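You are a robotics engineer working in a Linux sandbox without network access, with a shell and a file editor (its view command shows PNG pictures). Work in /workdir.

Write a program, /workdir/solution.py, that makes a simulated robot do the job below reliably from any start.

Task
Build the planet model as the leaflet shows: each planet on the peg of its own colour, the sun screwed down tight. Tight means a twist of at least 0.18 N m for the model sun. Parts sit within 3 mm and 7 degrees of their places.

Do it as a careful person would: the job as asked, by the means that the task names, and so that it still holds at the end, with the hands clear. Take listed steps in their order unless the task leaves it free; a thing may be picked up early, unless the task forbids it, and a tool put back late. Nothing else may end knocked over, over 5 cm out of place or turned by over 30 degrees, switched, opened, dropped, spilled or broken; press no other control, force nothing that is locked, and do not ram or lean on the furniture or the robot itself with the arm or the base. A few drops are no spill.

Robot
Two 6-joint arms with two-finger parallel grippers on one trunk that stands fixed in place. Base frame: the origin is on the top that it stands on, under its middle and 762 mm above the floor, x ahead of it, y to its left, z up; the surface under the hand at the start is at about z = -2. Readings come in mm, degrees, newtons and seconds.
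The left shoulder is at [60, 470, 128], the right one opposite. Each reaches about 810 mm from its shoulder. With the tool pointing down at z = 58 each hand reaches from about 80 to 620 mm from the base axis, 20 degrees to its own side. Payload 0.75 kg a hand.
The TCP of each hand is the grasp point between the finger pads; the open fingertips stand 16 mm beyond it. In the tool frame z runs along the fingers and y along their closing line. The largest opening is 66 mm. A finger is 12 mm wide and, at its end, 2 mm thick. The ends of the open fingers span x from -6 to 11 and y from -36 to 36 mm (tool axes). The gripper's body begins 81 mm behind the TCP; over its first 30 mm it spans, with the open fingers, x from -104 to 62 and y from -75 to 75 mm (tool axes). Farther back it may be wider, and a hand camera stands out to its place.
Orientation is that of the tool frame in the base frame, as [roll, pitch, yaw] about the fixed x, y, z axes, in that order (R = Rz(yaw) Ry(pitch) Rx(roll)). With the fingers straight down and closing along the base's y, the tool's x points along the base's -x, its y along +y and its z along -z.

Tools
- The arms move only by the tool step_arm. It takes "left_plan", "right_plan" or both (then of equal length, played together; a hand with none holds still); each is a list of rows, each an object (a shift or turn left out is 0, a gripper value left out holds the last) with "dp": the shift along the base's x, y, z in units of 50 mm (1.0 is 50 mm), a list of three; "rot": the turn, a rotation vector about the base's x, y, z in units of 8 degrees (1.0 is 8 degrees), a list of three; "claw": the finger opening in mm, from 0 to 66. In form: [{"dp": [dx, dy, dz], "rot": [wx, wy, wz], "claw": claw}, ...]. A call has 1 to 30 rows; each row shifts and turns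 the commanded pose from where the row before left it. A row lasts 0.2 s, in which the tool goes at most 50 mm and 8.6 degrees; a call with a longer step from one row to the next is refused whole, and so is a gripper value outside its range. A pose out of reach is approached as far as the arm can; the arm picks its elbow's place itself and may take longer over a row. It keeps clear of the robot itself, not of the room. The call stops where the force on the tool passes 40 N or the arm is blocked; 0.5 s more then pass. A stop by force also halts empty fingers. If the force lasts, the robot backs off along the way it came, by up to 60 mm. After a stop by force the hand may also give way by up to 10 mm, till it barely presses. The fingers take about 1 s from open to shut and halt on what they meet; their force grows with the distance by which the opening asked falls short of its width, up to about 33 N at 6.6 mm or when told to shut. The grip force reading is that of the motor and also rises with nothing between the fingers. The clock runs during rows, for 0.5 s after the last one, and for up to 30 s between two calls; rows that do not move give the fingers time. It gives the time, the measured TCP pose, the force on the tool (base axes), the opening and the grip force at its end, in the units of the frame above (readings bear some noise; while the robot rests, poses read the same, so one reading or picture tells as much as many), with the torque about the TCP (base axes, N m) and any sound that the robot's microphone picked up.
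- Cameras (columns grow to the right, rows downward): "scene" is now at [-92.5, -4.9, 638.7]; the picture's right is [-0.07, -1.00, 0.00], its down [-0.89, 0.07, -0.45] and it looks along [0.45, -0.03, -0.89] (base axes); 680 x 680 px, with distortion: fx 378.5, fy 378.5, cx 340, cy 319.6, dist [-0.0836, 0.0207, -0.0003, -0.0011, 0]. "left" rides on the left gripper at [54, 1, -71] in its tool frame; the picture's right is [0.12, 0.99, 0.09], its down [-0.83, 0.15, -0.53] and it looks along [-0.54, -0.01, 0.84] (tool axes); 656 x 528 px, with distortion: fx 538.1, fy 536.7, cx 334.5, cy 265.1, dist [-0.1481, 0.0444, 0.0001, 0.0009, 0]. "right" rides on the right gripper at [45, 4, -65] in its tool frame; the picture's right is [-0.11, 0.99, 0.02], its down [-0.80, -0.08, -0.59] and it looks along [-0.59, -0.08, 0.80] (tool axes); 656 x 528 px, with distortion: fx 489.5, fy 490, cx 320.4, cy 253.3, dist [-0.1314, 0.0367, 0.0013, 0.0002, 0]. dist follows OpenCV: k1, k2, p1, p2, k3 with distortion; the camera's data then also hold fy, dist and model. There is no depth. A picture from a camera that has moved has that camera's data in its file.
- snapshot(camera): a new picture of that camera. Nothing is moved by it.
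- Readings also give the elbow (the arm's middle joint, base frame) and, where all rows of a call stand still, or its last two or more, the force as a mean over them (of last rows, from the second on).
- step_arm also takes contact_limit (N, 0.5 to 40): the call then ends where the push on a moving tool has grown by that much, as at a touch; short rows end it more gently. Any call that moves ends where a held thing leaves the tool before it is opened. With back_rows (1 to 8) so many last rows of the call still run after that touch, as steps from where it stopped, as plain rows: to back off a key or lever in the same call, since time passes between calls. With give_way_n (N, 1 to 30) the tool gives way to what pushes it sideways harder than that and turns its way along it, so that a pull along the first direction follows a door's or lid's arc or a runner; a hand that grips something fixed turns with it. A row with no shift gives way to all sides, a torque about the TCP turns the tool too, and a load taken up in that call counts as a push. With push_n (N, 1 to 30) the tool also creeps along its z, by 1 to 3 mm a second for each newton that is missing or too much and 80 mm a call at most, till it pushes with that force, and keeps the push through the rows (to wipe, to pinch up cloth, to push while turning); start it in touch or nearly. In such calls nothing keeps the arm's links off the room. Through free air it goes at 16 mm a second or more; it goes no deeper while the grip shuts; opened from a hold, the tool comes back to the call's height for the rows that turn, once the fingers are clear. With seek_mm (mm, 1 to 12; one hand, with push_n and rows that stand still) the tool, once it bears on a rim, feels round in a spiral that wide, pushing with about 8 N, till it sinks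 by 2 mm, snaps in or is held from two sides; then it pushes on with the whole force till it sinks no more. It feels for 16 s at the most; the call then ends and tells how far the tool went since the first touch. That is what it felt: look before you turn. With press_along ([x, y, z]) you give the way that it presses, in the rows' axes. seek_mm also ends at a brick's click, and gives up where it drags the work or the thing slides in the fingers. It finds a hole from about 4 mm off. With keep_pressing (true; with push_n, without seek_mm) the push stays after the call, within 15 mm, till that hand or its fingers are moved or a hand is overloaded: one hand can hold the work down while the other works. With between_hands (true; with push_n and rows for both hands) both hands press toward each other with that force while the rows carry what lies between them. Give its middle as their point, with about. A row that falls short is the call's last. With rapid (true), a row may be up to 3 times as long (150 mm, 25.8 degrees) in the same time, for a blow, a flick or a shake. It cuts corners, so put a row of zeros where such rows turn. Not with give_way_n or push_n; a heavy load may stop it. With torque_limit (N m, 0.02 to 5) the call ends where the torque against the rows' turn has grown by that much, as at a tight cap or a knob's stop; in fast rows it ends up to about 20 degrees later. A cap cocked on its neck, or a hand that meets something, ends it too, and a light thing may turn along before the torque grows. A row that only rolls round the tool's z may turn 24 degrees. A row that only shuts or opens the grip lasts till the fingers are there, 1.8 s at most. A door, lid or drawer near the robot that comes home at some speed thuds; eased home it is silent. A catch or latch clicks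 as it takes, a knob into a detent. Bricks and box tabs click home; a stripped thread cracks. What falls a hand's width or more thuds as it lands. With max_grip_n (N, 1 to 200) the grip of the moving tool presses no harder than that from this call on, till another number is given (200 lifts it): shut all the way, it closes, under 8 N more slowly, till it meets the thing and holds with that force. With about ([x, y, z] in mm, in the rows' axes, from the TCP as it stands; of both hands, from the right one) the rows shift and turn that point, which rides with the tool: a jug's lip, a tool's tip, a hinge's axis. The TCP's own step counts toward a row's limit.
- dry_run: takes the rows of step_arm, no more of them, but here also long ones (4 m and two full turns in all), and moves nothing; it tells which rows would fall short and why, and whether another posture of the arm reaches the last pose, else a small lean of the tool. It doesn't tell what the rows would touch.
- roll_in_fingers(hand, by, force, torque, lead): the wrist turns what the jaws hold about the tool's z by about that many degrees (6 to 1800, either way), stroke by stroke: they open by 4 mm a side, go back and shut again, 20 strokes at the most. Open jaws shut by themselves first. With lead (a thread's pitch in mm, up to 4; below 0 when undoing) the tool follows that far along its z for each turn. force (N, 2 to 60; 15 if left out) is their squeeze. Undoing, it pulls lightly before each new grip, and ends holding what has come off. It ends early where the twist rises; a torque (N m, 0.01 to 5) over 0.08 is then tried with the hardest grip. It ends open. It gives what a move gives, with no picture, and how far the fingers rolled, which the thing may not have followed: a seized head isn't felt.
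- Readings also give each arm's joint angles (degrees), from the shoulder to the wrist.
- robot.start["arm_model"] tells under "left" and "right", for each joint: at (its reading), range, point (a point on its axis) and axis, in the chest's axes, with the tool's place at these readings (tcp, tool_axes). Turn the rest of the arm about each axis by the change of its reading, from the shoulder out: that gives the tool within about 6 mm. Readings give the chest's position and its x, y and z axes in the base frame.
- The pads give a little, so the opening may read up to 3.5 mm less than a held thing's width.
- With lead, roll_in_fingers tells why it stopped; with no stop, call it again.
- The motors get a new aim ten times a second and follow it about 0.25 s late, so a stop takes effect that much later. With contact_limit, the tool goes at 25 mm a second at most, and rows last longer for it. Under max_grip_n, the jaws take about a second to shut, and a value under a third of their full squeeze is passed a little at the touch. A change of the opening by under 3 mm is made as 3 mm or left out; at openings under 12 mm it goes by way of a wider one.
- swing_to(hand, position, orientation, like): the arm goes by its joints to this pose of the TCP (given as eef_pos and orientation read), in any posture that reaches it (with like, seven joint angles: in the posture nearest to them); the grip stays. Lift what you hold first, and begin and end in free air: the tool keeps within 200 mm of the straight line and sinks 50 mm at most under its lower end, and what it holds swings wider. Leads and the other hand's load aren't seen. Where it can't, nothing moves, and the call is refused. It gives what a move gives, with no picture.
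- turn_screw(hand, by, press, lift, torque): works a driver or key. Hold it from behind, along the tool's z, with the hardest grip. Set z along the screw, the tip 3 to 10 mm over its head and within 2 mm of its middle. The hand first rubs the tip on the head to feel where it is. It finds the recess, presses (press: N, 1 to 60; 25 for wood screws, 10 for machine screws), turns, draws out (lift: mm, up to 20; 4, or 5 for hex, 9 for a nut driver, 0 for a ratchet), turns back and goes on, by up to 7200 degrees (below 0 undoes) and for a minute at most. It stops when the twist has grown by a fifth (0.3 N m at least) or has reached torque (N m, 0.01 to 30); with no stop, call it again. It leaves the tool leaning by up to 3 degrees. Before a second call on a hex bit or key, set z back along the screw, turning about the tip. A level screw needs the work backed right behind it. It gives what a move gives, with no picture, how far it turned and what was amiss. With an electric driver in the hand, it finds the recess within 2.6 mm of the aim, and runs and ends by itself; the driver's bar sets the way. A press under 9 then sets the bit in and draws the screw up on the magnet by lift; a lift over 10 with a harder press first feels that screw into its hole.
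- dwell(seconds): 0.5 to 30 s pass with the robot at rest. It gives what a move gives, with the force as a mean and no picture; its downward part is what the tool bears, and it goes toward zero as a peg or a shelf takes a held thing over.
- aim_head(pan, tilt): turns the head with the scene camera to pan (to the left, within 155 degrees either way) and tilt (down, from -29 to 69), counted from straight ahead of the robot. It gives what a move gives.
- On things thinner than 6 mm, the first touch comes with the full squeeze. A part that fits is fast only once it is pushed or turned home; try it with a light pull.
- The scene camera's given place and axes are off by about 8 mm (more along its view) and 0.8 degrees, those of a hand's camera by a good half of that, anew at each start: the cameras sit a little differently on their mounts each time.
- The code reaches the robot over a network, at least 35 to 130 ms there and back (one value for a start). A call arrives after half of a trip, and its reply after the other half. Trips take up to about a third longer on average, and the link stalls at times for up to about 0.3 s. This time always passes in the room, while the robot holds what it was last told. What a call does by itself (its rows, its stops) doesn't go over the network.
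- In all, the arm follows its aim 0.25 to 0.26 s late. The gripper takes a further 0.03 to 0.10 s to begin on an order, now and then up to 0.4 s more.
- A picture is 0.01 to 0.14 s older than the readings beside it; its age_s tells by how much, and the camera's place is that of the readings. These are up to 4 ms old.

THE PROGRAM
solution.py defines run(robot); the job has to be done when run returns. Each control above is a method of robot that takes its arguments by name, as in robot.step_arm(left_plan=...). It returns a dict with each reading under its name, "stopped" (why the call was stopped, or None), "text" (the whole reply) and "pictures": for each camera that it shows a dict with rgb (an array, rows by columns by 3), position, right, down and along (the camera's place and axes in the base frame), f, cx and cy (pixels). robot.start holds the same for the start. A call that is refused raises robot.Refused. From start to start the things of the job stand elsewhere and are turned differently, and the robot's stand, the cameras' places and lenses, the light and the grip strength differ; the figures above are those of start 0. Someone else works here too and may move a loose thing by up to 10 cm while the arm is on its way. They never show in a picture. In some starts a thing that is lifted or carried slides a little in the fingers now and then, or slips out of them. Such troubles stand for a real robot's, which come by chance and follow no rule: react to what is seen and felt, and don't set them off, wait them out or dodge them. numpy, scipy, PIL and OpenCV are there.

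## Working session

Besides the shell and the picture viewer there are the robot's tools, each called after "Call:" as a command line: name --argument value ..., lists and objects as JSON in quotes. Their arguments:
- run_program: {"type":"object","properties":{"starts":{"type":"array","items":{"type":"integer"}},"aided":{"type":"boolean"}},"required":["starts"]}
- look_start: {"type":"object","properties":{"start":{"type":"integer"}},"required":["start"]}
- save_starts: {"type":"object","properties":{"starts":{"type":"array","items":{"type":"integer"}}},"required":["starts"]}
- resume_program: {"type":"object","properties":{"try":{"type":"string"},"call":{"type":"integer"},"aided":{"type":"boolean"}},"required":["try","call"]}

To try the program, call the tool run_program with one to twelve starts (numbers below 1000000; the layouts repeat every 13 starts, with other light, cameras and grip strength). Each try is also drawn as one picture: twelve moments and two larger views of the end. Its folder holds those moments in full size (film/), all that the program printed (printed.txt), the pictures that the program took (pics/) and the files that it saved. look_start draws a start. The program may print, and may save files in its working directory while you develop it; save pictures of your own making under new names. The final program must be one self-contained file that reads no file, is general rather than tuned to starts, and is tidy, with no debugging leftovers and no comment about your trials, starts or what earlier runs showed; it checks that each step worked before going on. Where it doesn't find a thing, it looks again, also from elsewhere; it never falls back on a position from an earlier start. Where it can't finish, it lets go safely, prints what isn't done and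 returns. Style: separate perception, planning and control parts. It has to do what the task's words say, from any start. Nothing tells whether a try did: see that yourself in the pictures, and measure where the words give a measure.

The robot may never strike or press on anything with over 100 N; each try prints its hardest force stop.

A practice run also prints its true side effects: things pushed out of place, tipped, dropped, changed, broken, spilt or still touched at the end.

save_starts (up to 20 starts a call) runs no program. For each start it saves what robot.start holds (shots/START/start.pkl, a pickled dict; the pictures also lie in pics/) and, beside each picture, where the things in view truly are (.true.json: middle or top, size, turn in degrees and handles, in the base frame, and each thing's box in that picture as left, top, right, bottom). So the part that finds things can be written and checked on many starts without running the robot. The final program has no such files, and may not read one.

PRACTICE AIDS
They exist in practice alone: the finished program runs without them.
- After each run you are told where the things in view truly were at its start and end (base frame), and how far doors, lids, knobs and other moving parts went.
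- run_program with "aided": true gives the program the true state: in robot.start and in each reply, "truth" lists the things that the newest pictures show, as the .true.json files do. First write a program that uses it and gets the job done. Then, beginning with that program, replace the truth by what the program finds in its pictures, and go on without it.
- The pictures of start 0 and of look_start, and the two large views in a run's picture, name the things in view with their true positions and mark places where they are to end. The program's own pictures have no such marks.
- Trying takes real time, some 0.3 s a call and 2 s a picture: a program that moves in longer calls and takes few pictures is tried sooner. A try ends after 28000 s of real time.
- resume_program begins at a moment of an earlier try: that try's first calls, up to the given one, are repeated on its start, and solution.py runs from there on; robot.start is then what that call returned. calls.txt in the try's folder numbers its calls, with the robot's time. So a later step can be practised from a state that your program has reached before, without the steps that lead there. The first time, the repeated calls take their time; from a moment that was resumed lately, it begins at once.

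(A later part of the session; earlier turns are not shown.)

```bash
cd /workdir; ls -la dev dev/src; wc -l dev/src/*; cat dev/mk.sh; cat dev/harness.py; cat dev/ed.py
```

```text
dev:
total 156
drwxr-xr-x 5 agent agent 4096 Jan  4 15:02 .
drwxr-xr-x 8 agent agent 4096 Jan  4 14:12 ..
-rw-r--r-- 1 agent agent 1188 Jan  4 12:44 ba.py
-rw-r--r-- 1 agent agent 2266 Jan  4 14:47 cmd.py
-rw-r--r-- 1 agent agent  820 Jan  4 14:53 crop.py
-rwxr-xr-x 1 agent agent  136 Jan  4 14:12 d.sh
-rw-r--r-- 1 agent agent 4518 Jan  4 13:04 dims.py
-rw-r--r-- 1 agent agent 1863 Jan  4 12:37 e1.py
-rw-r--r-- 1 agent agent 1162 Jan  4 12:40 e2.py
-rw-r--r-- 1 agent agent  907 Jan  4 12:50 e3.py
-rw-r--r-- 1 agent agent 2613 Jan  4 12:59 e4.py
-rw-r--r-- 1 agent agent 1230 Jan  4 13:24 e5.py
-rw-r--r-- 1 agent agent  821 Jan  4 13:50 e6.py
-rw-r--r-- 1 agent agent  333 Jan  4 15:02 ed.py
-rw-r--r-- 1 agent agent  825 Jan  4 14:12 fits.py
-rw-r--r-- 1 agent agent 4419 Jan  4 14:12 harness.py
-rw-r--r-- 1 agent agent 9360 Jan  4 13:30 j1.py
-rw-r--r-- 1 agent agent 2454 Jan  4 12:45 k1.py
-rw-r--r-- 1 agent agent 1373 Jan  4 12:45 kin.py
-rw-r--r-- 1 agent agent 1731 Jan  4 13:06 lag.py
-rw-r--r-- 1 agent agent 1425 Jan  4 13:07 lag2.py
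-rw-r--r-- 1 agent agent 2192 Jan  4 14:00 ld.py
-rwxr-xr-x 1 agent agent  154 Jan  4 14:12 mk.sh
-rw-r--r-- 1 agent agent  572 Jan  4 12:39 mont.py
-rw-r--r-- 1 agent agent 1317 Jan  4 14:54 play.py
-rw-r--r-- 1 agent agent 2275 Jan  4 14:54 play2.py
-rw-r--r-- 1 agent agent 1809 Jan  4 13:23 small.py
drwxr-xr-x 2 agent agent 4096 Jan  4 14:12 src
drwxr-xr-x 2 agent agent 4096 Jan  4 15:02 src_014
drwxr-xr-x 2 agent agent 4096 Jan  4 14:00 src_old
-rw-r--r-- 1 agent agent  859 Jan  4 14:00 t_find.py
-rw-r--r-- 1 agent agent 1332 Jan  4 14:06 t_find2.py
-rw-r--r-- 1 agent agent  250 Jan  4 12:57 tmpkit.py
-rw-r--r-- 1 agent agent 3565 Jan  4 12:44 vis.py
-rw-r--r-- 1 agent agent 2229 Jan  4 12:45 xlib.py

dev/src:
total 128
drwxr-xr-x 2 agent agent  4096 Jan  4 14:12 .
drwxr-xr-x 5 agent agent  4096 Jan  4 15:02 ..
-rw-r--r-- 1 agent agent  6448 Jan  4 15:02 a_head.py
-rw-r--r-- 1 agent agent 12031 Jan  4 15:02 b_kit.py
-rw-r--r-- 1 agent agent 17889 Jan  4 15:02 c_view.py
-rw-r--r-- 1 agent agent 12109 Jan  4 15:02 c_wfind.py
-rw-r--r-- 1 agent agent  9979 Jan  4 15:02 c_xbench.py
-rw-r--r-- 1 agent agent 12970 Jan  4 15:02 d_plan.py
-rw-r--r-- 1 agent agent  9360 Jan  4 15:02 e_hand.py
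-rw-r--r-- 1 agent agent 26326 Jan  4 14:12 f_job.py
   182 dev/src/a_head.py
   265 dev/src/b_kit.py
   367 dev/src/c_view.py
   236 dev/src/c_wfind.py
   185 dev/src/c_xbench.py
   245 dev/src/d_plan.py
   183 dev/src/e_hand.py
   547 dev/src/f_job.py
  2210 total
#!/bin/bash
cd /workdir; cat dev/src/*.py dev/harness.py "$@" > solution.py; python -m py_compile solution.py; python -m pyflakes solution.py 2>/dev/null

# ---- development harness ----
import pickle as _pk, traceback as _tb, time as _time, glob as _glob
np.set_printoptions(precision=2,suppress=True,linewidth=220)
_LOG=[]; _DBG=open('dbg.txt','w'); _TRUTH={}; _T0=_time.time(); NOTES={'fits':[],'states':[]}; _LAST={}
TRUE={'base':'star base','sun':'model sun','ring':'planet ring',**{n:n+' orbit arm' for n in ARMS},**{n:'planet '+n for n in PLANETS}}
def dbg(*a):
    print(f'[{len(_LOG)}]',*[round(float(x),2) if isinstance(x,(float,np.floating)) else x for x in a],file=_DBG); _DBG.flush()
def show(T): return f'{np.round(T[:3,3],1)} yaw {np.degrees(yaw_of(T)):.1f} tilt {np.round(np.degrees(T[:2,2]),1)}'
def manner(T): return f'h{np.degrees(np.arctan2(-T[0,1],T[1,1])):.0f}p{np.degrees(np.arctan2(-T[2,0],-T[2,2])):.0f}'
def force(h): return _LAST['r'][h.side+'_force']
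def truth(n):
    t=_TRUTH.get(TRUE[n]); return t and f"<{n} {[int(x) for x in t['centre']]} y{t['yaw']:.0f} t{t['tilt']}>"
def note(what,view,shape,fit,start,*more):
    NOTES['fits'].append((view.index,what,visible_outline(view,shape,fit.pose)[1].astype(np.float32)))
    dbg('  fit',what,np.round(twist_between(start,fit.pose)*[1,1,1,57,57,57],1),round(fit.support,2),fit.count,*more)
class _Robot:
    def __init__(s,r):
        s._r=r; s.start=dict(r.start); s.Refused=r.Refused; _LAST['r']=r.start; _TRUTH.update({t['name']:t for t in r.start.get('truth',[])})
    def __getattr__(s,n):
        f=getattr(s._r,n)
        def g(**k):
            r=f(**k); c=dict(r); _TRUTH.update({t['name']:t for t in r.get('truth',[])})
            if 'left_force' in r: _LAST['r']=r
            c['pictures']={h:{a:(b if a!='rgb' else cv2.imencode('.png',b,[cv2.IMWRITE_PNG_COMPRESSION,1])[1].tobytes()) for a,b in p.items()} for h,p in r.get('pictures',{}).items()}
            _LOG.append(dict(call=n,args=k,reply=c))
            extra=[l for l in r['text'].split('\n') if not l.startswith(('left_','right_','t:','chest','head pan','taken','left joints allow','right joints allow'))]
            if extra: dbg('  ROBOT',n,extra)
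            return r
        return g
_vi=View.__init__
def _vinit(s,picture,camera=None,tool=None,opening=None):
    _vi(s,picture,camera,tool,opening)
    if _LOG and _LOG[-1]['call']=='snapshot': _LOG[-1]['view']=(camera,tool,opening); s.index=len(_LOG)
View.__init__=_vinit
def _state(j):
    b=j.bench
    return _pk.loads(_pk.dumps(dict(call=len(_LOG),t=_LAST['r']['t'],key=[_LAST['r'][h.side+'_eef_pos'] for h in j.crew.hands],scale=b.kit.scale,table=b.table,base=b.base,loose=b.loose,mounted=b.mounted,
        trays={k:(t.place,t.length,t.height) for k,t in b.trays.items()},out=[h.side for h in j.crew.out],last=j.last_seen,model=j.crew.robot.start['arm_model'],
        hands=[(h.calibration.values,h.calibration.stated_mount,h.calibration.frame,h.aim) for h in j.crew.hands])))
def _restore(j,S):
    b=j.bench; b.kit=Kit(S['scale']); b.table=S['table']; b.base=S['base']; b.loose=dict(S['loose']); b.mounted=dict(S['mounted']); b.trays={k:Tray(*v) for k,v in S['trays'].items()}
    j.crew.out=[h for h in j.crew.hands if h.side in S['out']]; j.last_seen=S['last']
    for h,(v,m,f,a) in zip(j.crew.hands,S['hands']): h.calibration=Calibration(h.chain,m,v); h.calibration.frame=f; h.aim=a
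_mount=Job.mount
class _Stop(Exception): pass
def _m(j,name):
    NOTES['states'].append(_state(j)); _pk.dump(NOTES['states'],open('states.pkl','wb'))
    dbg('=====',name,'t',_LAST['r']['t'],'real',round(_time.time()-_T0),'cpu',round(_time.process_time()))
    if name==globals().get('STOP_AT'): raise _Stop()
    _mount(j,name)
Job.mount=_m
_run=run
def run(robot):
    R=_Robot(robot)
    try:
        if robot.start['t']>5:
            key=np.array([robot.start[s+'_eef_pos'] for s in ('left','right')])
            S=min((S for f in _glob.glob('/workdir/runs/*/states.pkl') for S in _pk.load(open(f,'rb'))),key=lambda S:np.abs(key-S['key']).sum())
            dbg('resumed',S['call'],S['t'],robot.start['t'],np.abs(key-S['key']).sum()); R.start.setdefault('arm_model',S['model'])
            Job.prepare=lambda j:_restore(j,S)
        _run(R)
    except _Stop: pass
    except Exception: print(_tb.format_exc()[-700:]); dbg(_tb.format_exc())
    finally:
        dbg('END',_LAST['r']['t'],'real',round(_time.time()-_T0),'cpu',round(_time.process_time()))
        _pk.dump(dict(log=_LOG,notes=NOTES,start={k:v for k,v in robot.start.items()}),open('log.pkl','wb'))

import os; os.chdir('/workdir/dev/src')
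def sub(path, old, new, count=1):
    s=open(path).read()
    assert old in s, (path, old[:60])
    open(path,'w').write(s.replace(old,new,count))
def between(path, a, b, new):
    s=open(path).read(); i=s.index(a); j=s.index(b,i+1) if b else len(s)
    open(path,'w').write(s[:i]+new+s[j:])
```

```bash
cd /workdir; cat dev/src/a_head.py dev/src/b_kit.py
```

```text
"""Builds the planet model: four orbit arms on the post, the sun screwed down, eight planets, the ring.

The file has five parts: geometry, the kit's shapes, perception, planning and control.
Lengths are in mm; poses are 4 x 4 matrices in the robot's base frame unless said otherwise.
"""
import copy
import itertools
from dataclasses import dataclass
from functools import cached_property

import cv2
import numpy as np
from scipy.optimize import least_squares
from scipy.spatial.transform import Rotation


# ======================================================================================
# Geometry and kinematics
# ======================================================================================

UP = np.array([0.0, 0.0, 1.0])


def rot_x(a):
    c, s = np.cos(a), np.sin(a)
    return np.array([[1, 0, 0], [0, c, -s], [0, s, c]])


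def rot_y(a):
    c, s = np.cos(a), np.sin(a)
    return np.array([[c, 0, s], [0, 1, 0], [-s, 0, c]])


def rot_z(a):
    c, s = np.cos(a), np.sin(a)
    return np.array([[c, -s, 0], [s, c, 0], [0, 0, 1]])


def rot_of(vector):
    return cv2.Rodrigues(np.array(vector, float))[0]


def vector_of(rot):
    return Rotation.from_matrix(rot).as_rotvec()


def unit(v):
    v = np.asarray(v, float)
    return v / np.maximum(np.linalg.norm(v, axis=-1, keepdims=True), 1e-12)


def wrap(angle, period=2 * np.pi):
    return (angle + period / 2) % period - period / 2


def grid(*ranges):
    """All combinations of evenly spaced values; each range is given as first, last and count."""
    return np.array(list(itertools.product(*(np.linspace(*spec) for spec in ranges))))


def pose(position=(0, 0, 0), rot=None):
    result = np.eye(4)
    result[:3, 3] = position
    if rot is not None:
        result[:3, :3] = rot
    return result


def inverse(T):
    return pose(-T[:3, :3].T @ T[:3, 3], T[:3, :3].T)


def carry(T, points):
    return np.asarray(points, float) @ T[:3, :3].T + T[:3, 3]


def shifted(T, shift):
    return pose(T[:3, 3] + shift, T[:3, :3])


def raised(T, height):
    return shifted(T, UP * height)


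def nudged(T, twist):
    """T shifted by twist[:3] and turned about its own origin by twist[3:], both in the outer axes."""
    return pose(T[:3, 3] + twist[:3], rot_of(twist[3:]) @ T[:3, :3])


def twist_between(A, B):
    return np.r_[B[:3, 3] - A[:3, 3], vector_of(B[:3, :3] @ A[:3, :3].T)]


def yaw_of(T):
    return np.arctan2(T[1, 0] - T[0, 1], T[0, 0] + T[1, 1])


def tilt_of(T):
    """The angle in degrees between the z axis of T and the vertical."""
    return np.degrees(np.arccos(np.clip(T[2, 2], -1, 1)))


def levelled(T):
    return pose(T[:3, 3], rot_z(yaw_of(T)))


def turn_onto(a, b):
    """The shortest turn that takes the unit vector a to the unit vector b."""
    axis = np.cross(a, b)
    return rot_of(unit(axis) * np.arctan2(np.linalg.norm(axis), a @ b))


def tool_rot(heading, pitch=0.0, roll=0.0):
    """Fingers down, the camera behind them looking along heading; pitch swings the tips ahead (degrees)."""
    heading, pitch, roll = np.radians([heading, pitch, roll])
    return rot_z(heading) @ rot_y(-pitch) @ rot_x(roll) @ np.diag([-1.0, 1.0, -1.0])


class Chain:
    """The six joints of one arm. Angles are in radians."""

    UPPER_ARM = np.array([59.55, 0.0, 300.0])
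    FOREARM = 300.0
    HAND = 199.8
    FLANGE = np.array([[0.0, 0.0, 1.0], [0.0, 1.0, 0.0], [-1.0, 0.0, 0.0]])

    def __init__(self, description, chest):
        self.shoulder = np.round(np.asarray(chest, float) + description['point'][1])
        self.sense = np.sign(description['axis'][0][2])
        self.limits = np.radians(np.delete(description['range'], 2, axis=0))

    def links(self, q):
        """The tool's pose, the joints' axes and a point on each axis."""
        waist = rot_z(self.sense * q[0])
        upper = waist @ rot_y(q[1])
        fore = upper @ rot_y(q[2] - np.pi / 2)
        hand = fore @ rot_x(self.sense * q[3]) @ rot_y(q[4])
        elbow = self.shoulder + upper @ self.UPPER_ARM
        wrist = elbow + fore[:, 0] * self.FOREARM
        tool = pose(wrist + hand[:, 0] * self.HAND, hand @ rot_x(self.sense * q[5]) @ self.FLANGE)
        axes = [self.sense * UP, waist[:, 1], waist[:, 1], self.sense * fore[:, 0], hand[:, 1],
                self.sense * hand[:, 0]]
        return tool, np.array(axes), np.array([self.shoulder, self.shoulder, elbow, wrist, wrist, wrist])

    def forward(self, q):
        return self.links(q)[0]

    def jacobian(self, q, point):
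        _, axes, points = self.links(q)
        return np.vstack([np.cross(axes, point - points).T, axes.T])

    def backward(self, tool, spare=3.0):
        """The joint angles for a tool pose, or None where it is out of reach or near a joint's end."""
        to_wrist = tool[:3, 3] - tool[:3, 2] * self.HAND - self.shoulder
        upper, span = np.linalg.norm(self.UPPER_ARM), np.linalg.norm(to_wrist)
        if not 120 < span < upper + self.FOREARM - spare:
            return None
        crook = np.arctan2(self.UPPER_ARM[0], self.UPPER_ARM[2])
        azimuth = np.arctan2(to_wrist[1], to_wrist[0])
        at_shoulder = np.arccos((upper ** 2 + span ** 2 - self.FOREARM ** 2) / (2 * upper * span))
        at_elbow = np.arccos((upper ** 2 + self.FOREARM ** 2 - span ** 2) / (2 * upper * self.FOREARM))
        q1 = np.arccos(to_wrist[2] / span) - at_shoulder - crook
        q2 = np.pi - at_elbow + crook
        W = (rot_z(azimuth) @ rot_y(q1 + q2 - np.pi / 2)).T @ tool[:3, :3] @ self.FLANGE.T
        q = np.array([self.sense * azimuth, q1, q2, self.sense * np.arctan2(W[1, 0], -W[2, 0]),
                      np.arccos(np.clip(W[0, 0], -1, 1)), self.sense * np.arctan2(W[0, 1], W[0, 2])])
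        margin = np.radians(spare)
        inside = np.all((q > self.limits[:, 0] + margin) & (q < self.limits[:, 1] - margin))
        return q if inside and q[4] > np.radians(8) else None

    def gravity(self, q):
        """The torque (N m) that the arm's own weight roughly puts on each joint."""
        tool, axes, points = self.links(q)
        masses = ((0.8, 0.3 * points[1] + 0.7 * points[2], 2), (0.75, (points[2] + points[3]) / 2, 3),
                  (0.9, tool[:3, 3] - 110 * tool[:3, 2], 6))
        torque = np.zeros(6)
        for mass, centre, count in masses:
            lever = (centre - points[:count]) * mass * 9.81e-3
            torque[:count] += lever[:, 0] * axes[:count, 1] - lever[:, 1] * axes[:count, 0]
        return torque


# ======================================================================================
# Shapes: the gripper, the kit and the leaflet's plan
# ======================================================================================

FINGER_TIP = 16.5


def finger_section(z, side, opening, margin=0.0):
    """The four corners of a finger's cross-section at z, in the tool's axes."""
    back = min(FINGER_TIP - z, 63.5)
    xs = (-1.5 - 0.16 * back - margin, 8.5 + 0.33 * back + margin)
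    ys = (opening / 2 - margin, opening / 2 + 1.6 + 0.27 * back + margin)
    return np.array([(x, side * y, z) for x in xs for y in ys])


def slab_span(origin, direction, half):
    """Where lines enter and leave the slabs from -half to half."""
    direction = np.where(np.abs(direction) < 1e-9, 1e-9, direction)
    a, b = (-half - origin) / direction, (half - origin) / direction
    return np.minimum(a, b), np.maximum(a, b)


def round_span(origin, direction, radius):
    """Where lines enter and leave a circle or ball round zero; an empty span where they miss it."""
    a = np.maximum((direction ** 2).sum(axis=1), 1e-12)
    b = (origin * direction).sum(axis=1) / a
    square = b * b - ((origin ** 2).sum(axis=1) - radius ** 2) / a
    root = np.where(square > 0, np.sqrt(np.abs(square)), -1.0)
    return -b - root, -b + root


def segment(a, b, spacing):
    count = int(np.clip(np.linalg.norm(b - a) / spacing, 2, 20))
    return a + np.outer((np.arange(count) + 0.5) / count, b - a), np.tile(unit(b - a), (count, 1))


def circle(centre, u, v, count):
    angles = (np.arange(count) + 0.5) * 2 * np.pi / count
    cos, sin = np.cos(angles)[:, None], np.sin(angles)[:, None]
    return centre + cos * u + sin * v, unit(cos * v - sin * u)


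def joined(pieces):
    return tuple(np.vstack(part) for part in zip(*pieces)) if pieces else (np.zeros((0, 3)), np.zeros((0, 3)))


class Block:
    """An upright box; with no height it is a square drawn on a face."""

    def __init__(self, x, length, width, bottom, top, yaw=0.0):
        self.place = pose([x, 0, (bottom + top) / 2], rot_z(yaw))
        self.half = np.array([length, width, top - bottom]) / 2

    def outline(self, eye):
        eye = carry(inverse(self.place), eye)
        pieces = []
        for axis, a, b in itertools.product(range(3), (-1, 1), (-1, 1)):
            signs = np.roll([0, a, b], axis)
            flat = self.half[2] == 0
            if (signs[2] > 0 if flat else np.any(signs * eye > self.half)):
                reach = np.eye(3)[axis] * self.half
                pieces.append(segment(signs * self.half - reach, signs * self.half + reach, 1.5))
        points, along = joined(pieces)
        return carry(self.place, points), along @ self.place[:3, :3].T

    def span(self, origin, direction, margin):
        enter, leave = slab_span(carry(inverse(self.place), origin), direction @ self.place[:3, :3],
                                 np.maximum(self.half + margin, 0))
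        return enter.max(axis=1), leave.min(axis=1)

    def distance(self, points):
        beyond = np.abs(carry(inverse(self.place), points)) - self.half
        return np.linalg.norm(np.maximum(beyond, 0), axis=1) + np.minimum(beyond.max(axis=1), 0)


class Drum:
    """An upright cylinder; rims tells which of its lower and upper edges show as lines."""

    def __init__(self, x, radius, bottom, top, rims=(True, True)):
        self.centre = np.array([x, 0, (bottom + top) / 2])
        self.radius, self.half, self.rims = radius, (top - bottom) / 2, rims

    def outline(self, eye):
        count = int(np.clip(self.radius * max(4, 800 / np.linalg.norm(eye - self.centre)), 12, 90))
        u, v = np.eye(3)[:2] * self.radius
        pieces = [circle(self.centre + side * self.half * UP, u, v, count)
                  for side, drawn in zip((-1, 1), self.rims) if drawn]
        away = (eye - self.centre)[:2]
        if self.half > 0 and np.linalg.norm(away) > self.radius:
            spread = np.arccos(self.radius / np.linalg.norm(away))
            for angle in np.arctan2(away[1], away[0]) + np.array([-spread, spread]):
                middle = self.centre + rot_z(angle) @ u
                pieces.append(segment(middle - self.half * UP, middle + self.half * UP, 0.8))
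        return joined(pieces)

    def span(self, origin, direction, margin):
        origin = origin - self.centre
        low, high = slab_span(origin[:, 2], direction[:, 2], max(self.half + margin, 0))
        enter, leave = round_span(origin[:, :2], direction[:, :2], self.radius + margin)
        return np.maximum(low, enter), np.minimum(high, leave)

    def distance(self, points):
        local = points - self.centre
        beyond = np.c_[np.linalg.norm(local[:, :2], axis=1) - self.radius, np.abs(local[:, 2]) - self.half]
        return np.linalg.norm(np.maximum(beyond, 0), axis=1) + np.minimum(beyond.max(axis=1), 0)


class Ball:
    """A sphere round its part's origin."""

    def __init__(self, radius):
        self.radius = radius

    def outline(self, eye):
        share = min(self.radius / np.linalg.norm(eye), 0.99)
        u = unit(np.cross(eye, [0.3, 0.9, 0.1]))
        v = np.cross(unit(eye), u)
        size = self.radius * np.sqrt(1 - share ** 2)
        return circle(eye * share ** 2, u * size, v * size, 100)

    def span(self, origin, direction, margin):
        return round_span(origin, direction, self.radius + margin)

    def distance(self, points):
        return np.linalg.norm(points, axis=1) - self.radius


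class Placed:
    """A solid that has been moved to a pose."""

    def __init__(self, solid, place):
        self.solid, self.place, self.back = solid, place, inverse(place)

    def outline(self, eye):
        points, along = self.solid.outline(carry(self.back, eye))
        return carry(self.place, points), along @ self.place[:3, :3].T

    def span(self, origin, direction, margin):
        return self.solid.span(carry(self.back, origin), direction @ self.place[:3, :3], margin)

    def distance(self, points):
        return self.solid.distance(carry(self.back, points))


def placed(shape, place):
    """A shape, which is a list of solids, moved to a pose."""
    return [Placed(solid, place) for solid in shape]


def gap_to(shape, points):
    return min((solid.distance(points).min() for solid in shape), default=np.inf)


def hidden_by(shape, eye, points, margin):
    """Which points the shape, grown by margin, hides from the eye."""
    hidden = np.zeros(len(points), bool)
    for solid in shape:
        enter, leave = solid.span(points, eye - points, margin)
        hidden |= (leave > enter + 1e-9) & (leave > 0) & (enter < 1)
    return hidden


# Each planet's radius, the way from its centre to the foot of its stem, and its peg's distance from the post.
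PLANETS = {'mercury': (8.9, 20.2, 40.0), 'venus': (10.9, 22.0, 50.0), 'earth': (11.4, 22.5, 56.0),
           'mars': (9.9, 21.0, 68.0), 'jupiter': (18.9, 29.7, 76.0), 'saturn': (15.4, 26.2, 92.0),
           'uranus': (13.9, 24.8, 94.0), 'neptune': (13.4, 24.4, 104.0)}
# The arms from the bottom up: the planets of the long and the short end, and where the long end points.
ARMS = {'white': ('neptune', 'uranus', 0), 'orange': ('saturn', 'jupiter', 270),
        'pink': ('mars', 'earth', 45), 'purple': ('venus', 'mercury', 135)}
LEAFLET_ORDER = (*ARMS, 'sun', *PLANETS, 'ring')
# How much redder and how much bluer than the wooden bench each thing is, as logarithms of ratios to green.
TINTS = {'sun': (0.19, -0.85), 'mercury': (-0.05, 0.15), 'venus': (0.0, -0.09), 'earth': (-0.58, 0.45),
         'mars': (0.66, -0.19), 'jupiter': (0.17, -0.15), 'saturn': (0.02, -0.47), 'uranus': (-0.46, 0.17),
         'neptune': (-0.32, 0.8), 'white': (-0.13, 0.17), 'orange': (0.47, -0.52), 'pink': (0.37, 0.48),
         'purple': (0.1, 0.7), 'ring': (-0.04, 0.0), 'base': (-0.25, 0.8), 'tray': (-0.1, 0.42)}


@dataclass
class Part:
    name: str
    kind: str                   # base, arm, globe or ring
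    shape: list
    width: float                # between the fingers
    carrier: str = None         # the part that it sits on
    seat: np.ndarray = None     # its pose on the carrier
    travel: float = 0.0         # how far above its seat it is just clear of the carrier
    foot: float = 0.0           # how far its underside lies below its origin
    hub_turn: float = 0.0       # of an arm's square hub against its bar
    thread: float = 0.0         # how much of the way down it has to be screwed

    @cached_property
    def surface(self):
        """Some points on the part."""
        return np.vstack([solid.outline(1e3 * eye)[0][::6] for solid in self.shape for eye in np.eye(3) - 0.2])

    def lying(self, azimuth):
        """The turn of a globe that lies on its side with its stem towards azimuth."""
        stem = self.shape[1].radius
        tilt = np.arctan2(stem, self.foot) + np.arccos(self.width / 2 / np.hypot(stem, self.foot))
        return rot_z(azimuth) @ rot_y(-tilt)


@dataclass
class Tray:
    place: np.ndarray
    length: float           # between the middles of its side walls
    height: float

    FLOOR = 3.5

    @property
    def width(self):
        return 0.96 * self.length

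    @property
    def walls(self):
        sides = [(self.width, self.length), (self.length, self.width)] * 2
        return [Placed(Block(across / 2, 5, along + 5, 0, self.height), self.place @ pose(rot=rot_z(k * np.pi / 2)))
                for k, (across, along) in enumerate(sides)]


class Kit:
    """The parts of the model at one scale."""

    def __init__(self, scale):
        self.scale = s = scale
        quarter = np.array([50.14 + 1.73j, 51.06 + 32.9j, 33.32 + 23.25j, 10.99 + 30.51j])
        spots = np.concatenate([quarter * 1j ** k for k in range(4)])
        self.stars = np.c_[spots.real, spots.imag, np.full(16, 16.0)] * s
        self.parts = {}

        def drum(x, radius, bottom, top, rims=(True, True)):
            return Drum(x * s, radius * s, bottom * s, top * s, rims)

        def block(x, length, width, bottom, top, yaw=0.0):
            return Block(x * s, length * s, width * s, bottom * s, top * s, yaw)

        def add(name, kind, shape, width, carrier=None, at=(0, 0, 0), yaw=0.0, travel=0.0, foot=0.0, hub_turn=0.0):
            self.parts[name] = Part(name, kind, shape, width * s, carrier, pose(np.multiply(at, s), rot_z(yaw)),
                                    travel * s, foot * s, hub_turn)

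        upper, lower = (False, True), (True, False)
        add('base', 'base', [drum(0, 75, 0, 11.7), drum(0, 71.1, 11.7, 16, upper), drum(0, 16, 16, 20),
                             block(0, 8, 8, 20, 65), drum(0, 2.9, 65, 79, (False, False))], 8)
        for level, (name, (far, near, bearing)) in enumerate(ARMS.items()):
            ends = {far: PLANETS[far][2], near: -PLANETS[near][2]}
            turn = np.radians(bearing % 90)
            shape = [block(0, 24, 24, 0, 11.8, turn), block(0, 8.7, 8.7, 11.8, 11.8, turn),
                     block((ends[far] + ends[near]) / 2, ends[far] - ends[near], 10.2, 0, 6.2)]
            for x in ends.values():
                shape += [drum(x, 7.5, 0, 11.8), drum(x, 2.85, 11.8, 20.5, lower)]
            height = 20 + 12 * level
            add(name, 'arm', shape, 24, 'base', (0, 0, height), np.radians(bearing), 83 - height, hub_turn=turn)
            for planet, x in ends.items():
                radius, foot, _ = PLANETS[planet]
                shape = [Ball(radius * s), drum(0, 6.8, -foot, 0, lower)]
                if planet == 'saturn':
                    radius = 18.6
                    shape.append(drum(0, radius, -5.2, -3.8))
                add(planet, 'globe', shape, 2 * radius, name, (x, 0, 12 + foot), travel=12.5, foot=foot)
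        add('sun', 'globe', [Ball(23.9 * s), drum(0, 8.7, -46, 0, lower)], 48, 'base', (0, 0, 114), travel=15, foot=46)
        self.parts['sun'].thread = 7.2 * s
        add('ring', 'ring', [drum(0, 27, 0, 6), drum(0, 16.1, 6, 6, upper)], 54, 'saturn', (0, 0, -3.8), travel=19)
```

```bash
cd /workdir; cat dev/src/c_view.py
```

```text
# ======================================================================================
# Perception
# ======================================================================================

class Camera:
    """A camera at one pose; that of a hand knows where the fingers are in its picture."""

    def __init__(self, picture, camera=None, tool=None, opening=None):
        self.matrix = np.array([[picture['f'], 0, picture['cx']],
                                [0, picture.get('fy', picture['f']), picture['cy']], [0, 0, 1.0]])
        self.distortion = np.array(picture.get('dist', np.zeros(5)), float)
        self.camera = stated_pose(picture) if camera is None else camera
        self.tool, self.opening = tool, opening
        self.free = np.ones(np.shape(picture['rgb'])[:2], np.uint8)
        if tool is not None:
            self._mask_fingers()

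    @property
    def eye(self):
        return self.camera[:3, 3]

    def _mask_fingers(self):
        for side in (-1, 1):
            sections = [finger_section(z, side, self.opening, 0.7) for z in np.linspace(FINGER_TIP + 0.7, -50, 12)]
            for near, far in zip(sections, sections[1:]):
                corners = self.project(carry(self.tool, np.vstack([near, far])))
                cv2.fillConvexPoly(self.free, cv2.convexHull(np.round(corners).astype(np.int32)), 0)
        self.free = cv2.erode(self.free, np.ones((5, 5), np.uint8))

    def project(self, points):
        local = (np.atleast_2d(points) - self.eye) @ self.camera[:3, :3]
        x, y = (local[:, :2] / np.maximum(local[:, 2:], 1.0)).T
        k1, k2, p1, p2, k3 = self.distortion
        r2 = np.minimum(x * x + y * y, 3.0)
        radial = 1 + r2 * (k1 + r2 * (k2 + r2 * k3))
        bent = np.c_[x * radial + 2 * p1 * x * y + p2 * (r2 + 2 * x * x),
                     y * radial + 2 * p2 * x * y + p1 * (r2 + 2 * y * y)]
        pixels = bent * np.diag(self.matrix)[:2] + self.matrix[:2, 2]
        pixels[local[:, 2] < 1.0] = -1e4
        return np.clip(pixels, -1e4, 1e4)

    def rays(self, pixels):
        flat = cv2.undistortPointsIter(np.array(pixels, float).reshape(-1, 1, 2), self.matrix, self.distortion,
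                                       None, None, (cv2.TERM_CRITERIA_COUNT, 20, 0)).reshape(-1, 2)
        return unit(np.c_[flat, np.ones(len(flat))] @ self.camera[:3, :3].T)

    def on_plane(self, pixels, height):
        rays = self.rays(pixels)
        return self.eye + rays * ((height - self.eye[2]) / np.minimum(rays[:, 2:], -0.02))

    def pixel_size(self, point):
        """How many mm a pixel spans at a point."""
        return np.linalg.norm(point - self.eye, axis=-1) / self.matrix[0, 0]

    def frames(self, pixels, border=3):
        """Which pixels lie in the picture."""
        return np.all((pixels >= border) & (pixels < np.array(self.free.shape[::-1]) - border - 1), axis=1)

    def shows(self, pixels):
        """Which pixels lie in the picture and off the fingers."""
        u, v = np.clip(np.round(pixels), 0, np.array(self.free.shape[::-1]) - 1).astype(int).T
        return self.frames(pixels) & (self.free[v, u] > 0)

    def sees(self, points):
        """Which points lie in the picture and not behind a finger."""
        pixels = self.project(points)
        between = self.tool is not None and np.abs(carry(inverse(self.tool), points)[:, 1]) < self.opening / 2 - 1
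        return self.shows(pixels) | (self.frames(pixels) & between)

    def pixel_rates(self, points, origin):
        """How the points' pixels change with a twist about origin: an array of n x 2 x 6."""
        here = self.project(points)
        by_shift = np.stack([(self.project(points + 0.01 * axis) - here) / 0.01 for axis in np.eye(3)], axis=2)
        return np.concatenate([by_shift, np.cross((points - origin)[:, None, :], by_shift)], axis=2)


class View(Camera):
    """One picture with its camera."""

    OPPONENTS = np.float32([[0.12, 0.23, 0.04], [0.45, -0.55, 0.1], [0.25, 0.4, -0.65]])

    def __init__(self, picture, camera=None, tool=None, opening=None):
        super().__init__(picture, camera, tool, opening)
        self.rgb = np.asarray(picture['rgb'], np.uint8)
        self.features = cv2.GaussianBlur(self.rgb @ self.OPPONENTS.T, (0, 0), 0.9)

    @cached_property
    def tint(self):
        """Each pixel's colour against that of the wood in the picture, which takes out the camera's colour cast."""
        logs = np.log(cv2.GaussianBlur(self.rgb.astype(np.float32), (0, 0), 0.8) + 12)
        chroma = logs[..., ::2] - logs[..., 1:2]
        wood = (self.free > 0) & (chroma[..., 0] > chroma[..., 1] + 0.05) & (self.rgb[..., 1] > 60)
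        return chroma - np.median(chroma[wood], axis=0) if wood.any() else chroma

    @cached_property
    def edges(self):
        return edge_field(self.features)

    def sample(self, image, pixels):
        """The image's values at an array of pixels with two leading axes."""
        pixels = np.asarray(pixels, np.float32)
        return cv2.remap(image, pixels[..., 0], pixels[..., 1], cv2.INTER_LINEAR, borderMode=cv2.BORDER_REPLICATE)


def stated_pose(picture):
    u, _, v = np.linalg.svd(np.c_[picture['right'], picture['down'], picture['along']])
    return pose(picture['position'], u @ v)


def doubled(directions):
    """Directions, given as complex numbers, as pairs in which opposite directions are the same."""
    square = directions ** 2
    return np.stack([square.real, square.imag], axis=-1).astype(np.float32)


def edge_field(features):
    """The doubled direction across the edge at each pixel; its length nears 1 on clear edges."""
    field = doubled(cv2.Sobel(features, -1, 1, 0) + 1j * cv2.Sobel(features, -1, 0, 1)).sum(axis=2) / 64
    return field / (np.linalg.norm(field, axis=2, keepdims=True) + 2.0)


# ---- The stars on the base -----------------------------------------------------------

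def blueness(rgb):
    red, _, blue = np.moveaxis(cv2.GaussianBlur(rgb.astype(np.float32), (0, 0), 0.8), 2, 0)
    return (blue - red) / (blue + red + 10)


def star_spots(view):
    """Light spots wholly surrounded by something bluer, as rows of column, row and area.

    Glare bleaches the base, so several levels of blueness are tried.
    """
    tint = blueness(view.rgb)
    rows, columns = tint.shape
    taken = np.zeros(tint.shape, bool)
    spots = []
    for level in (0.12, 0.2, 0.04, -0.04, -0.12):
        blue = tint > level
        _, labels, boxes, _ = cv2.connectedComponentsWithStats((~blue).astype(np.uint8))
        for index in np.flatnonzero((boxes[:, 4] >= 8) & (boxes[:, 4] <= 9000)):
            left, top, width, height, _ = boxes[index]
            if min(left, top, columns - left - width, rows - top - height) < 4:
                continue
            window = np.s_[top - 4:top + height + 4, left - 4:left + width + 4]
            spot = (labels[window] == index).astype(np.uint8)
            near = cv2.dilate(spot, np.ones((5, 5))) > 0
            around = (cv2.dilate(spot, np.ones((9, 9))) > 0) & ~near & blue[window]
            if taken[window][spot > 0].any() or not around.any():
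                continue
            red = view.rgb[window][..., 0].astype(float)
            dark, light = np.median(red[around]), np.percentile(red[spot > 0], 90)
            if light < 1.25 * dark + 20:
                continue
            weight = np.clip(((red - dark) / (light - dark) - 0.25) / 0.5, 0, 1) * near
            v, u = np.mgrid[window]
            spots.append((np.average(u, weights=weight), np.average(v, weights=weight), weight.sum()))
            taken[window] |= weight > 0.5
    return np.array(spots).reshape(-1, 3)


def match_stars(view, spots, stars, table, yaw):
    """A rough level pose of the base that lays its stars on the spots, or None."""
    if len(spots) < 5:
        return None
    seen = view.on_plane(spots[np.argsort(-spots[:, 2])[:40], :2], table + stars[0, 2]) @ [1, 1j, 0]
    known = stars @ [1, 1j, 0]
    pairs = [(i, j) for i, j in itertools.combinations(range(min(len(seen), 18)), 2)
             if 25 < abs(seen[i] - seen[j]) < 135]
    if not pairs:
        return None
    i, j, a, b = np.array([pair + (a, b) for pair in pairs for a, b in itertools.permutations(range(16), 2)]).T
    turn = (seen[j] - seen[i]) / (known[b] - known[a])
    shift = seen[i] - turn * known[a]
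    likely = (np.abs(np.abs(turn) - 1) < 0.17) & (np.abs(wrap(np.angle(turn) - yaw)) <= np.pi / 4 + 0.02)
    if not likely.any():
        return None
    turn, shift = turn[likely], shift[likely]
    misses = np.abs((turn[:, None] * known + shift[:, None])[:, :, None] - seen).min(axis=2)
    scores = np.exp(-(misses / 3) ** 2).sum(axis=1)
    best = scores.argmax()
    if scores[best] < 4.4:
        return None
    guess = turn[best] * known + shift[best]
    pixels = view.project(np.c_[guess.real, guess.imag, table + stars[:, 2]])
    return pose([shift[best].real, shift[best].imag, table], rot_z(np.angle(turn[best]))), pixels, misses[best] < 4


def locate_by_stars(view, kit, former, doubt):
    """The base's pose and the number of stars that agree with it, or None.

    The base is level and as high as in its former pose; doubt gives how far (mm, radians) the view may belie
    that. Its pattern repeats every quarter turn, so the turn nearest to the former one is given.
    """
    spots = star_spots(view)
    rough = match_stars(view, spots, kit.stars, former[2, 3], yaw_of(former))
    if rough is None:
        return None
    start, pixels, used = rough
    prior = np.diag(1 / np.array([1e3, 1e3, doubt[0], doubt[1], doubt[1], 10.0]) ** 2)
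    T = start
    for tolerance in (None, None, None, 6.0, 3.0, 1.5, 1.0, 0.7, 0.7):
        points = carry(T, kit.stars)
        expected = view.project(points)
        if tolerance is not None:
            pixels = expected
        distances = np.linalg.norm(pixels[:, None] - spots[None, :, :2], axis=2)
        weight = used * 1.0 if tolerance is None else 1 / (1 + (distances.min(axis=1) / tolerance) ** 4) ** 2
        miss = (spots[distances.argmin(axis=1), :2] - expected).ravel()
        rates = view.pixel_rates(points, T[:3, 3]).reshape(-1, 6)
        weighted = rates.T * np.repeat(weight, 2) / 0.15 ** 2
        T = nudged(T, np.linalg.solve(weighted @ rates + prior, weighted @ miss + prior @ twist_between(T, start)))
    agreeing = int((distances.min(axis=1) < 0.8).sum())
    return (T, agreeing) if agreeing >= 5 else None


# ---- Calibration of a hand and its camera --------------------------------------------

class Calibration:
    """Relates an arm's joint readings to where its tool and camera truly are."""

    SPREAD = np.r_[np.radians([0.7, 1.0, 1.0, 2.5, 2.5, 2.5]),    # joint offsets
                   np.radians([0.05, 0.2, 0.15, 0.15]),           # sag of joints 2 to 5, per N m
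                   4.0, 4.0, 5.0, np.radians([0.3, 0.3, 0.3])]    # the camera on its bracket

    def __init__(self, chain, stated_mount, values=None):
        self.chain = chain
        self.stated_mount = stated_mount
        self.values = np.zeros(len(self.SPREAD)) if values is None else values
        self.mount = nudged(stated_mount, self.values[10:])
        self.frame = pose()

    def error(self, q):
        return self.values[:6] + np.r_[0, self.values[6:10], 0] * self.chain.gravity(q)

    def tool(self, q):
        return self.frame @ self.chain.forward(q + self.error(q))

    def camera(self, q):
        return self.tool(q) @ self.mount

    def readings_for(self, tool, spare=3.0):
        """The joint readings at which the tool truly has this pose, or None if it can't."""
        true = self.chain.backward(inverse(self.frame) @ tool, 0.5)
        if true is None:
            return None
        q = true - self.error(true - self.error(true))
        check = self.chain.backward(self.chain.forward(q), spare)
        return q if check is not None and np.allclose(check, q, atol=1e-3) else None


def fit_calibration(calibration, sightings, scale_spread):
    """Fits a calibration to sightings (joint readings, pose of the base in the camera) of the resting base.

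    Gives the calibration, the base's pose, the factor on the kit's size and each sighting's miss in mm.
    """
    first = levelled(calibration.camera(sightings[-1][0]) @ sightings[-1][1])
    spread = np.r_[Calibration.SPREAD, 50.0, 50.0, 30.0, 1.0, scale_spread]
    noise = np.r_[0.35, 0.35, 0.35, np.radians([0.1, 0.1, 0.1])]

    def unpack(x):
        x = x * spread
        return (Calibration(calibration.chain, calibration.stated_mount, x[:16]),
                nudged(first, np.r_[x[16:19], 0, 0, x[19]]), 1 + x[20])

    def misses(x):
        trial, base, factor = unpack(x)
        return np.array([twist_between(base, trial.camera(q) @ pose(seen[:3, 3] * factor, seen[:3, :3]))
                         for q, seen in sightings])

    best = least_squares(lambda x: np.r_[(misses(x) / noise).ravel(), x], np.zeros(len(spread)), method='lm').x
    return *unpack(best), np.linalg.norm(misses(best) / noise * noise[0], axis=1)


# ---- Fitting a shape to the edges in pictures ----------------------------------------

@dataclass
class Fit:
    pose: np.ndarray
    support: float          # the share of the visible outline that lies on an edge
    count: int              # how many outline points were visible

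    def holds(self, support=0.6, count=25):
        return self.support >= support and self.count >= count

    def merit(self):
        return self.count * (self.support - 0.45)


def visible_outline(view, shape, T, others=()):
    """The shape's outline as far as the view shows it: points, their pixels and the pixels' normals."""
    eye = carry(inverse(T), view.eye)
    local, along = joined([solid.outline(eye) for solid in shape])
    points = carry(T, local)
    pixels = view.project(points)
    step = view.project(carry(T, local + 0.05 * along)) - pixels
    keep = view.sees(points)
    keep[keep] = ~hidden_by(shape, eye, local[keep], -0.15) & ~hidden_by(others, view.eye, points[keep], 0.5)
    return points[keep], pixels[keep], unit(np.c_[step[:, 1], -step[:, 0]])[keep]


def edge_offsets(view, pixels, normals, reach):
    """For each pixel, the way along its normal to the likeliest edge, and how clear that edge is (0 to 1)."""
    steps = np.arange(-np.ceil(reach) - 2, np.ceil(reach) + 2.1, 0.5)
    line = pixels[:, None] + steps[:, None] * normals[:, None]
    aside = 1.2 * normals[:, None, ::-1] * [1, -1]
    profile = sum(view.sample(view.features, line + k * aside) for k in (-1, 0, 1)) / 3
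    slope = np.linalg.norm(profile[:, 2:] - profile[:, :-2], axis=2)
    before, here, after = slope[:, :-2], slope[:, 1:-1], slope[:, 2:]
    clearness = here ** 2 / (here ** 2 + 1.5 ** 2) * ((here >= before) & (here > after))
    merit = clearness * here ** 0.3 * np.exp(-(steps[2:-2] / reach) ** 2)
    pick = np.arange(len(pixels)), merit.argmax(axis=1)
    bend = np.minimum(before[pick] - 2 * here[pick] + after[pick], -1e-6)
    return steps[2:-2][pick[1]] + np.clip(0.25 * (before[pick] - after[pick]) / bend, -0.5, 0.5), clearness[pick]


def twist_scores(view, shape, T, twists, others=()):
    """For each twist of the pose T, how well it lays the shape's outline on edges, up to 1."""
    points, _, normals = visible_outline(view, shape, T, others)
    if len(points) < 10:
        return np.zeros(len(twists))
    thin = slice(None, None, 1 + len(points) // 250)
    moved = (points[thin] - T[:3, 3]) @ Rotation.from_rotvec(-twists[:, 3:]).as_matrix()
    pixels = view.project((moved + T[:3, 3] + twists[:, None, :3]).reshape(-1, 3)).reshape(len(twists), -1, 2)
    return (view.sample(view.edges, pixels) * doubled(normals[thin] @ [1, 1j])).sum(axis=2).mean(axis=1)


def best_twist(view, shape, T, twists, others=()):
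    scores = twist_scores(view, shape, T, twists, others)
    return nudged(T, twists[scores.argmax()]) if scores.any() else T


def level_shifts(view, T, reach):
    """Twists that shift a pose level by up to reach mm, about two pixels apart."""
    count = min(2 * int(reach / view.pixel_size(T[:3, 3]) / 2) + 3, 61)
    shifts = grid((-reach, reach, count), (-reach, reach, count))
    shifts = shifts[np.linalg.norm(shifts, axis=1) <= reach]
    return np.c_[shifts, np.zeros((len(shifts), 4))]


def turns_about(axis, degrees, step=0.5):
    """Twists that turn a pose about an axis by up to so many degrees."""
    return np.outer(np.radians(np.arange(-degrees, degrees + 0.01, step)), np.r_[0, 0, 0, axis])


def trust(shifts, turns, axes=np.eye(3)):
    """The information matrix of a pose that is in doubt by so many mm along and degrees about the given axes."""
    spread = np.r_[np.broadcast_to(shifts, 3), np.radians(np.broadcast_to(turns, 3))]
    both = np.kron(np.eye(2), axes)
    return both @ np.diag(spread ** -2.0) @ both.T


def fit_shape(view, shape, start, prior, others=(), first_reach=5.0):
    """Refines a shape's pose on the view's edges; prior is the trust in start, others are solids that may hide it."""
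    T = start
    for reach in (first_reach, first_reach, 4.0, 3.0, 2.5, 2.0, 1.5, 1.5):
        points, pixels, normals = visible_outline(view, shape, T, others)
        if not len(points):
            return Fit(start, 0.0, 0)
        offsets, clearness = edge_offsets(view, pixels, normals, reach)
        rates = np.einsum('nk,nkj->nj', normals, view.pixel_rates(points, T[:3, 3]))
        weighted = rates.T * clearness / (1 + (offsets / (0.5 * reach)) ** 2) ** 2
        T = nudged(T, np.linalg.solve(prior + weighted @ rates, prior @ twist_between(T, start) + weighted @ offsets))
    field = view.sample(view.edges, (pixels + offsets[:, None] * normals)[None])[0]
    parallel = (field * doubled(normals @ [1, 1j])).sum(axis=1) > np.maximum(0.85 * np.linalg.norm(field, axis=1), 0.3)
    return Fit(T, float(np.mean((np.abs(offsets) < 1.2) & parallel)), len(points))
```

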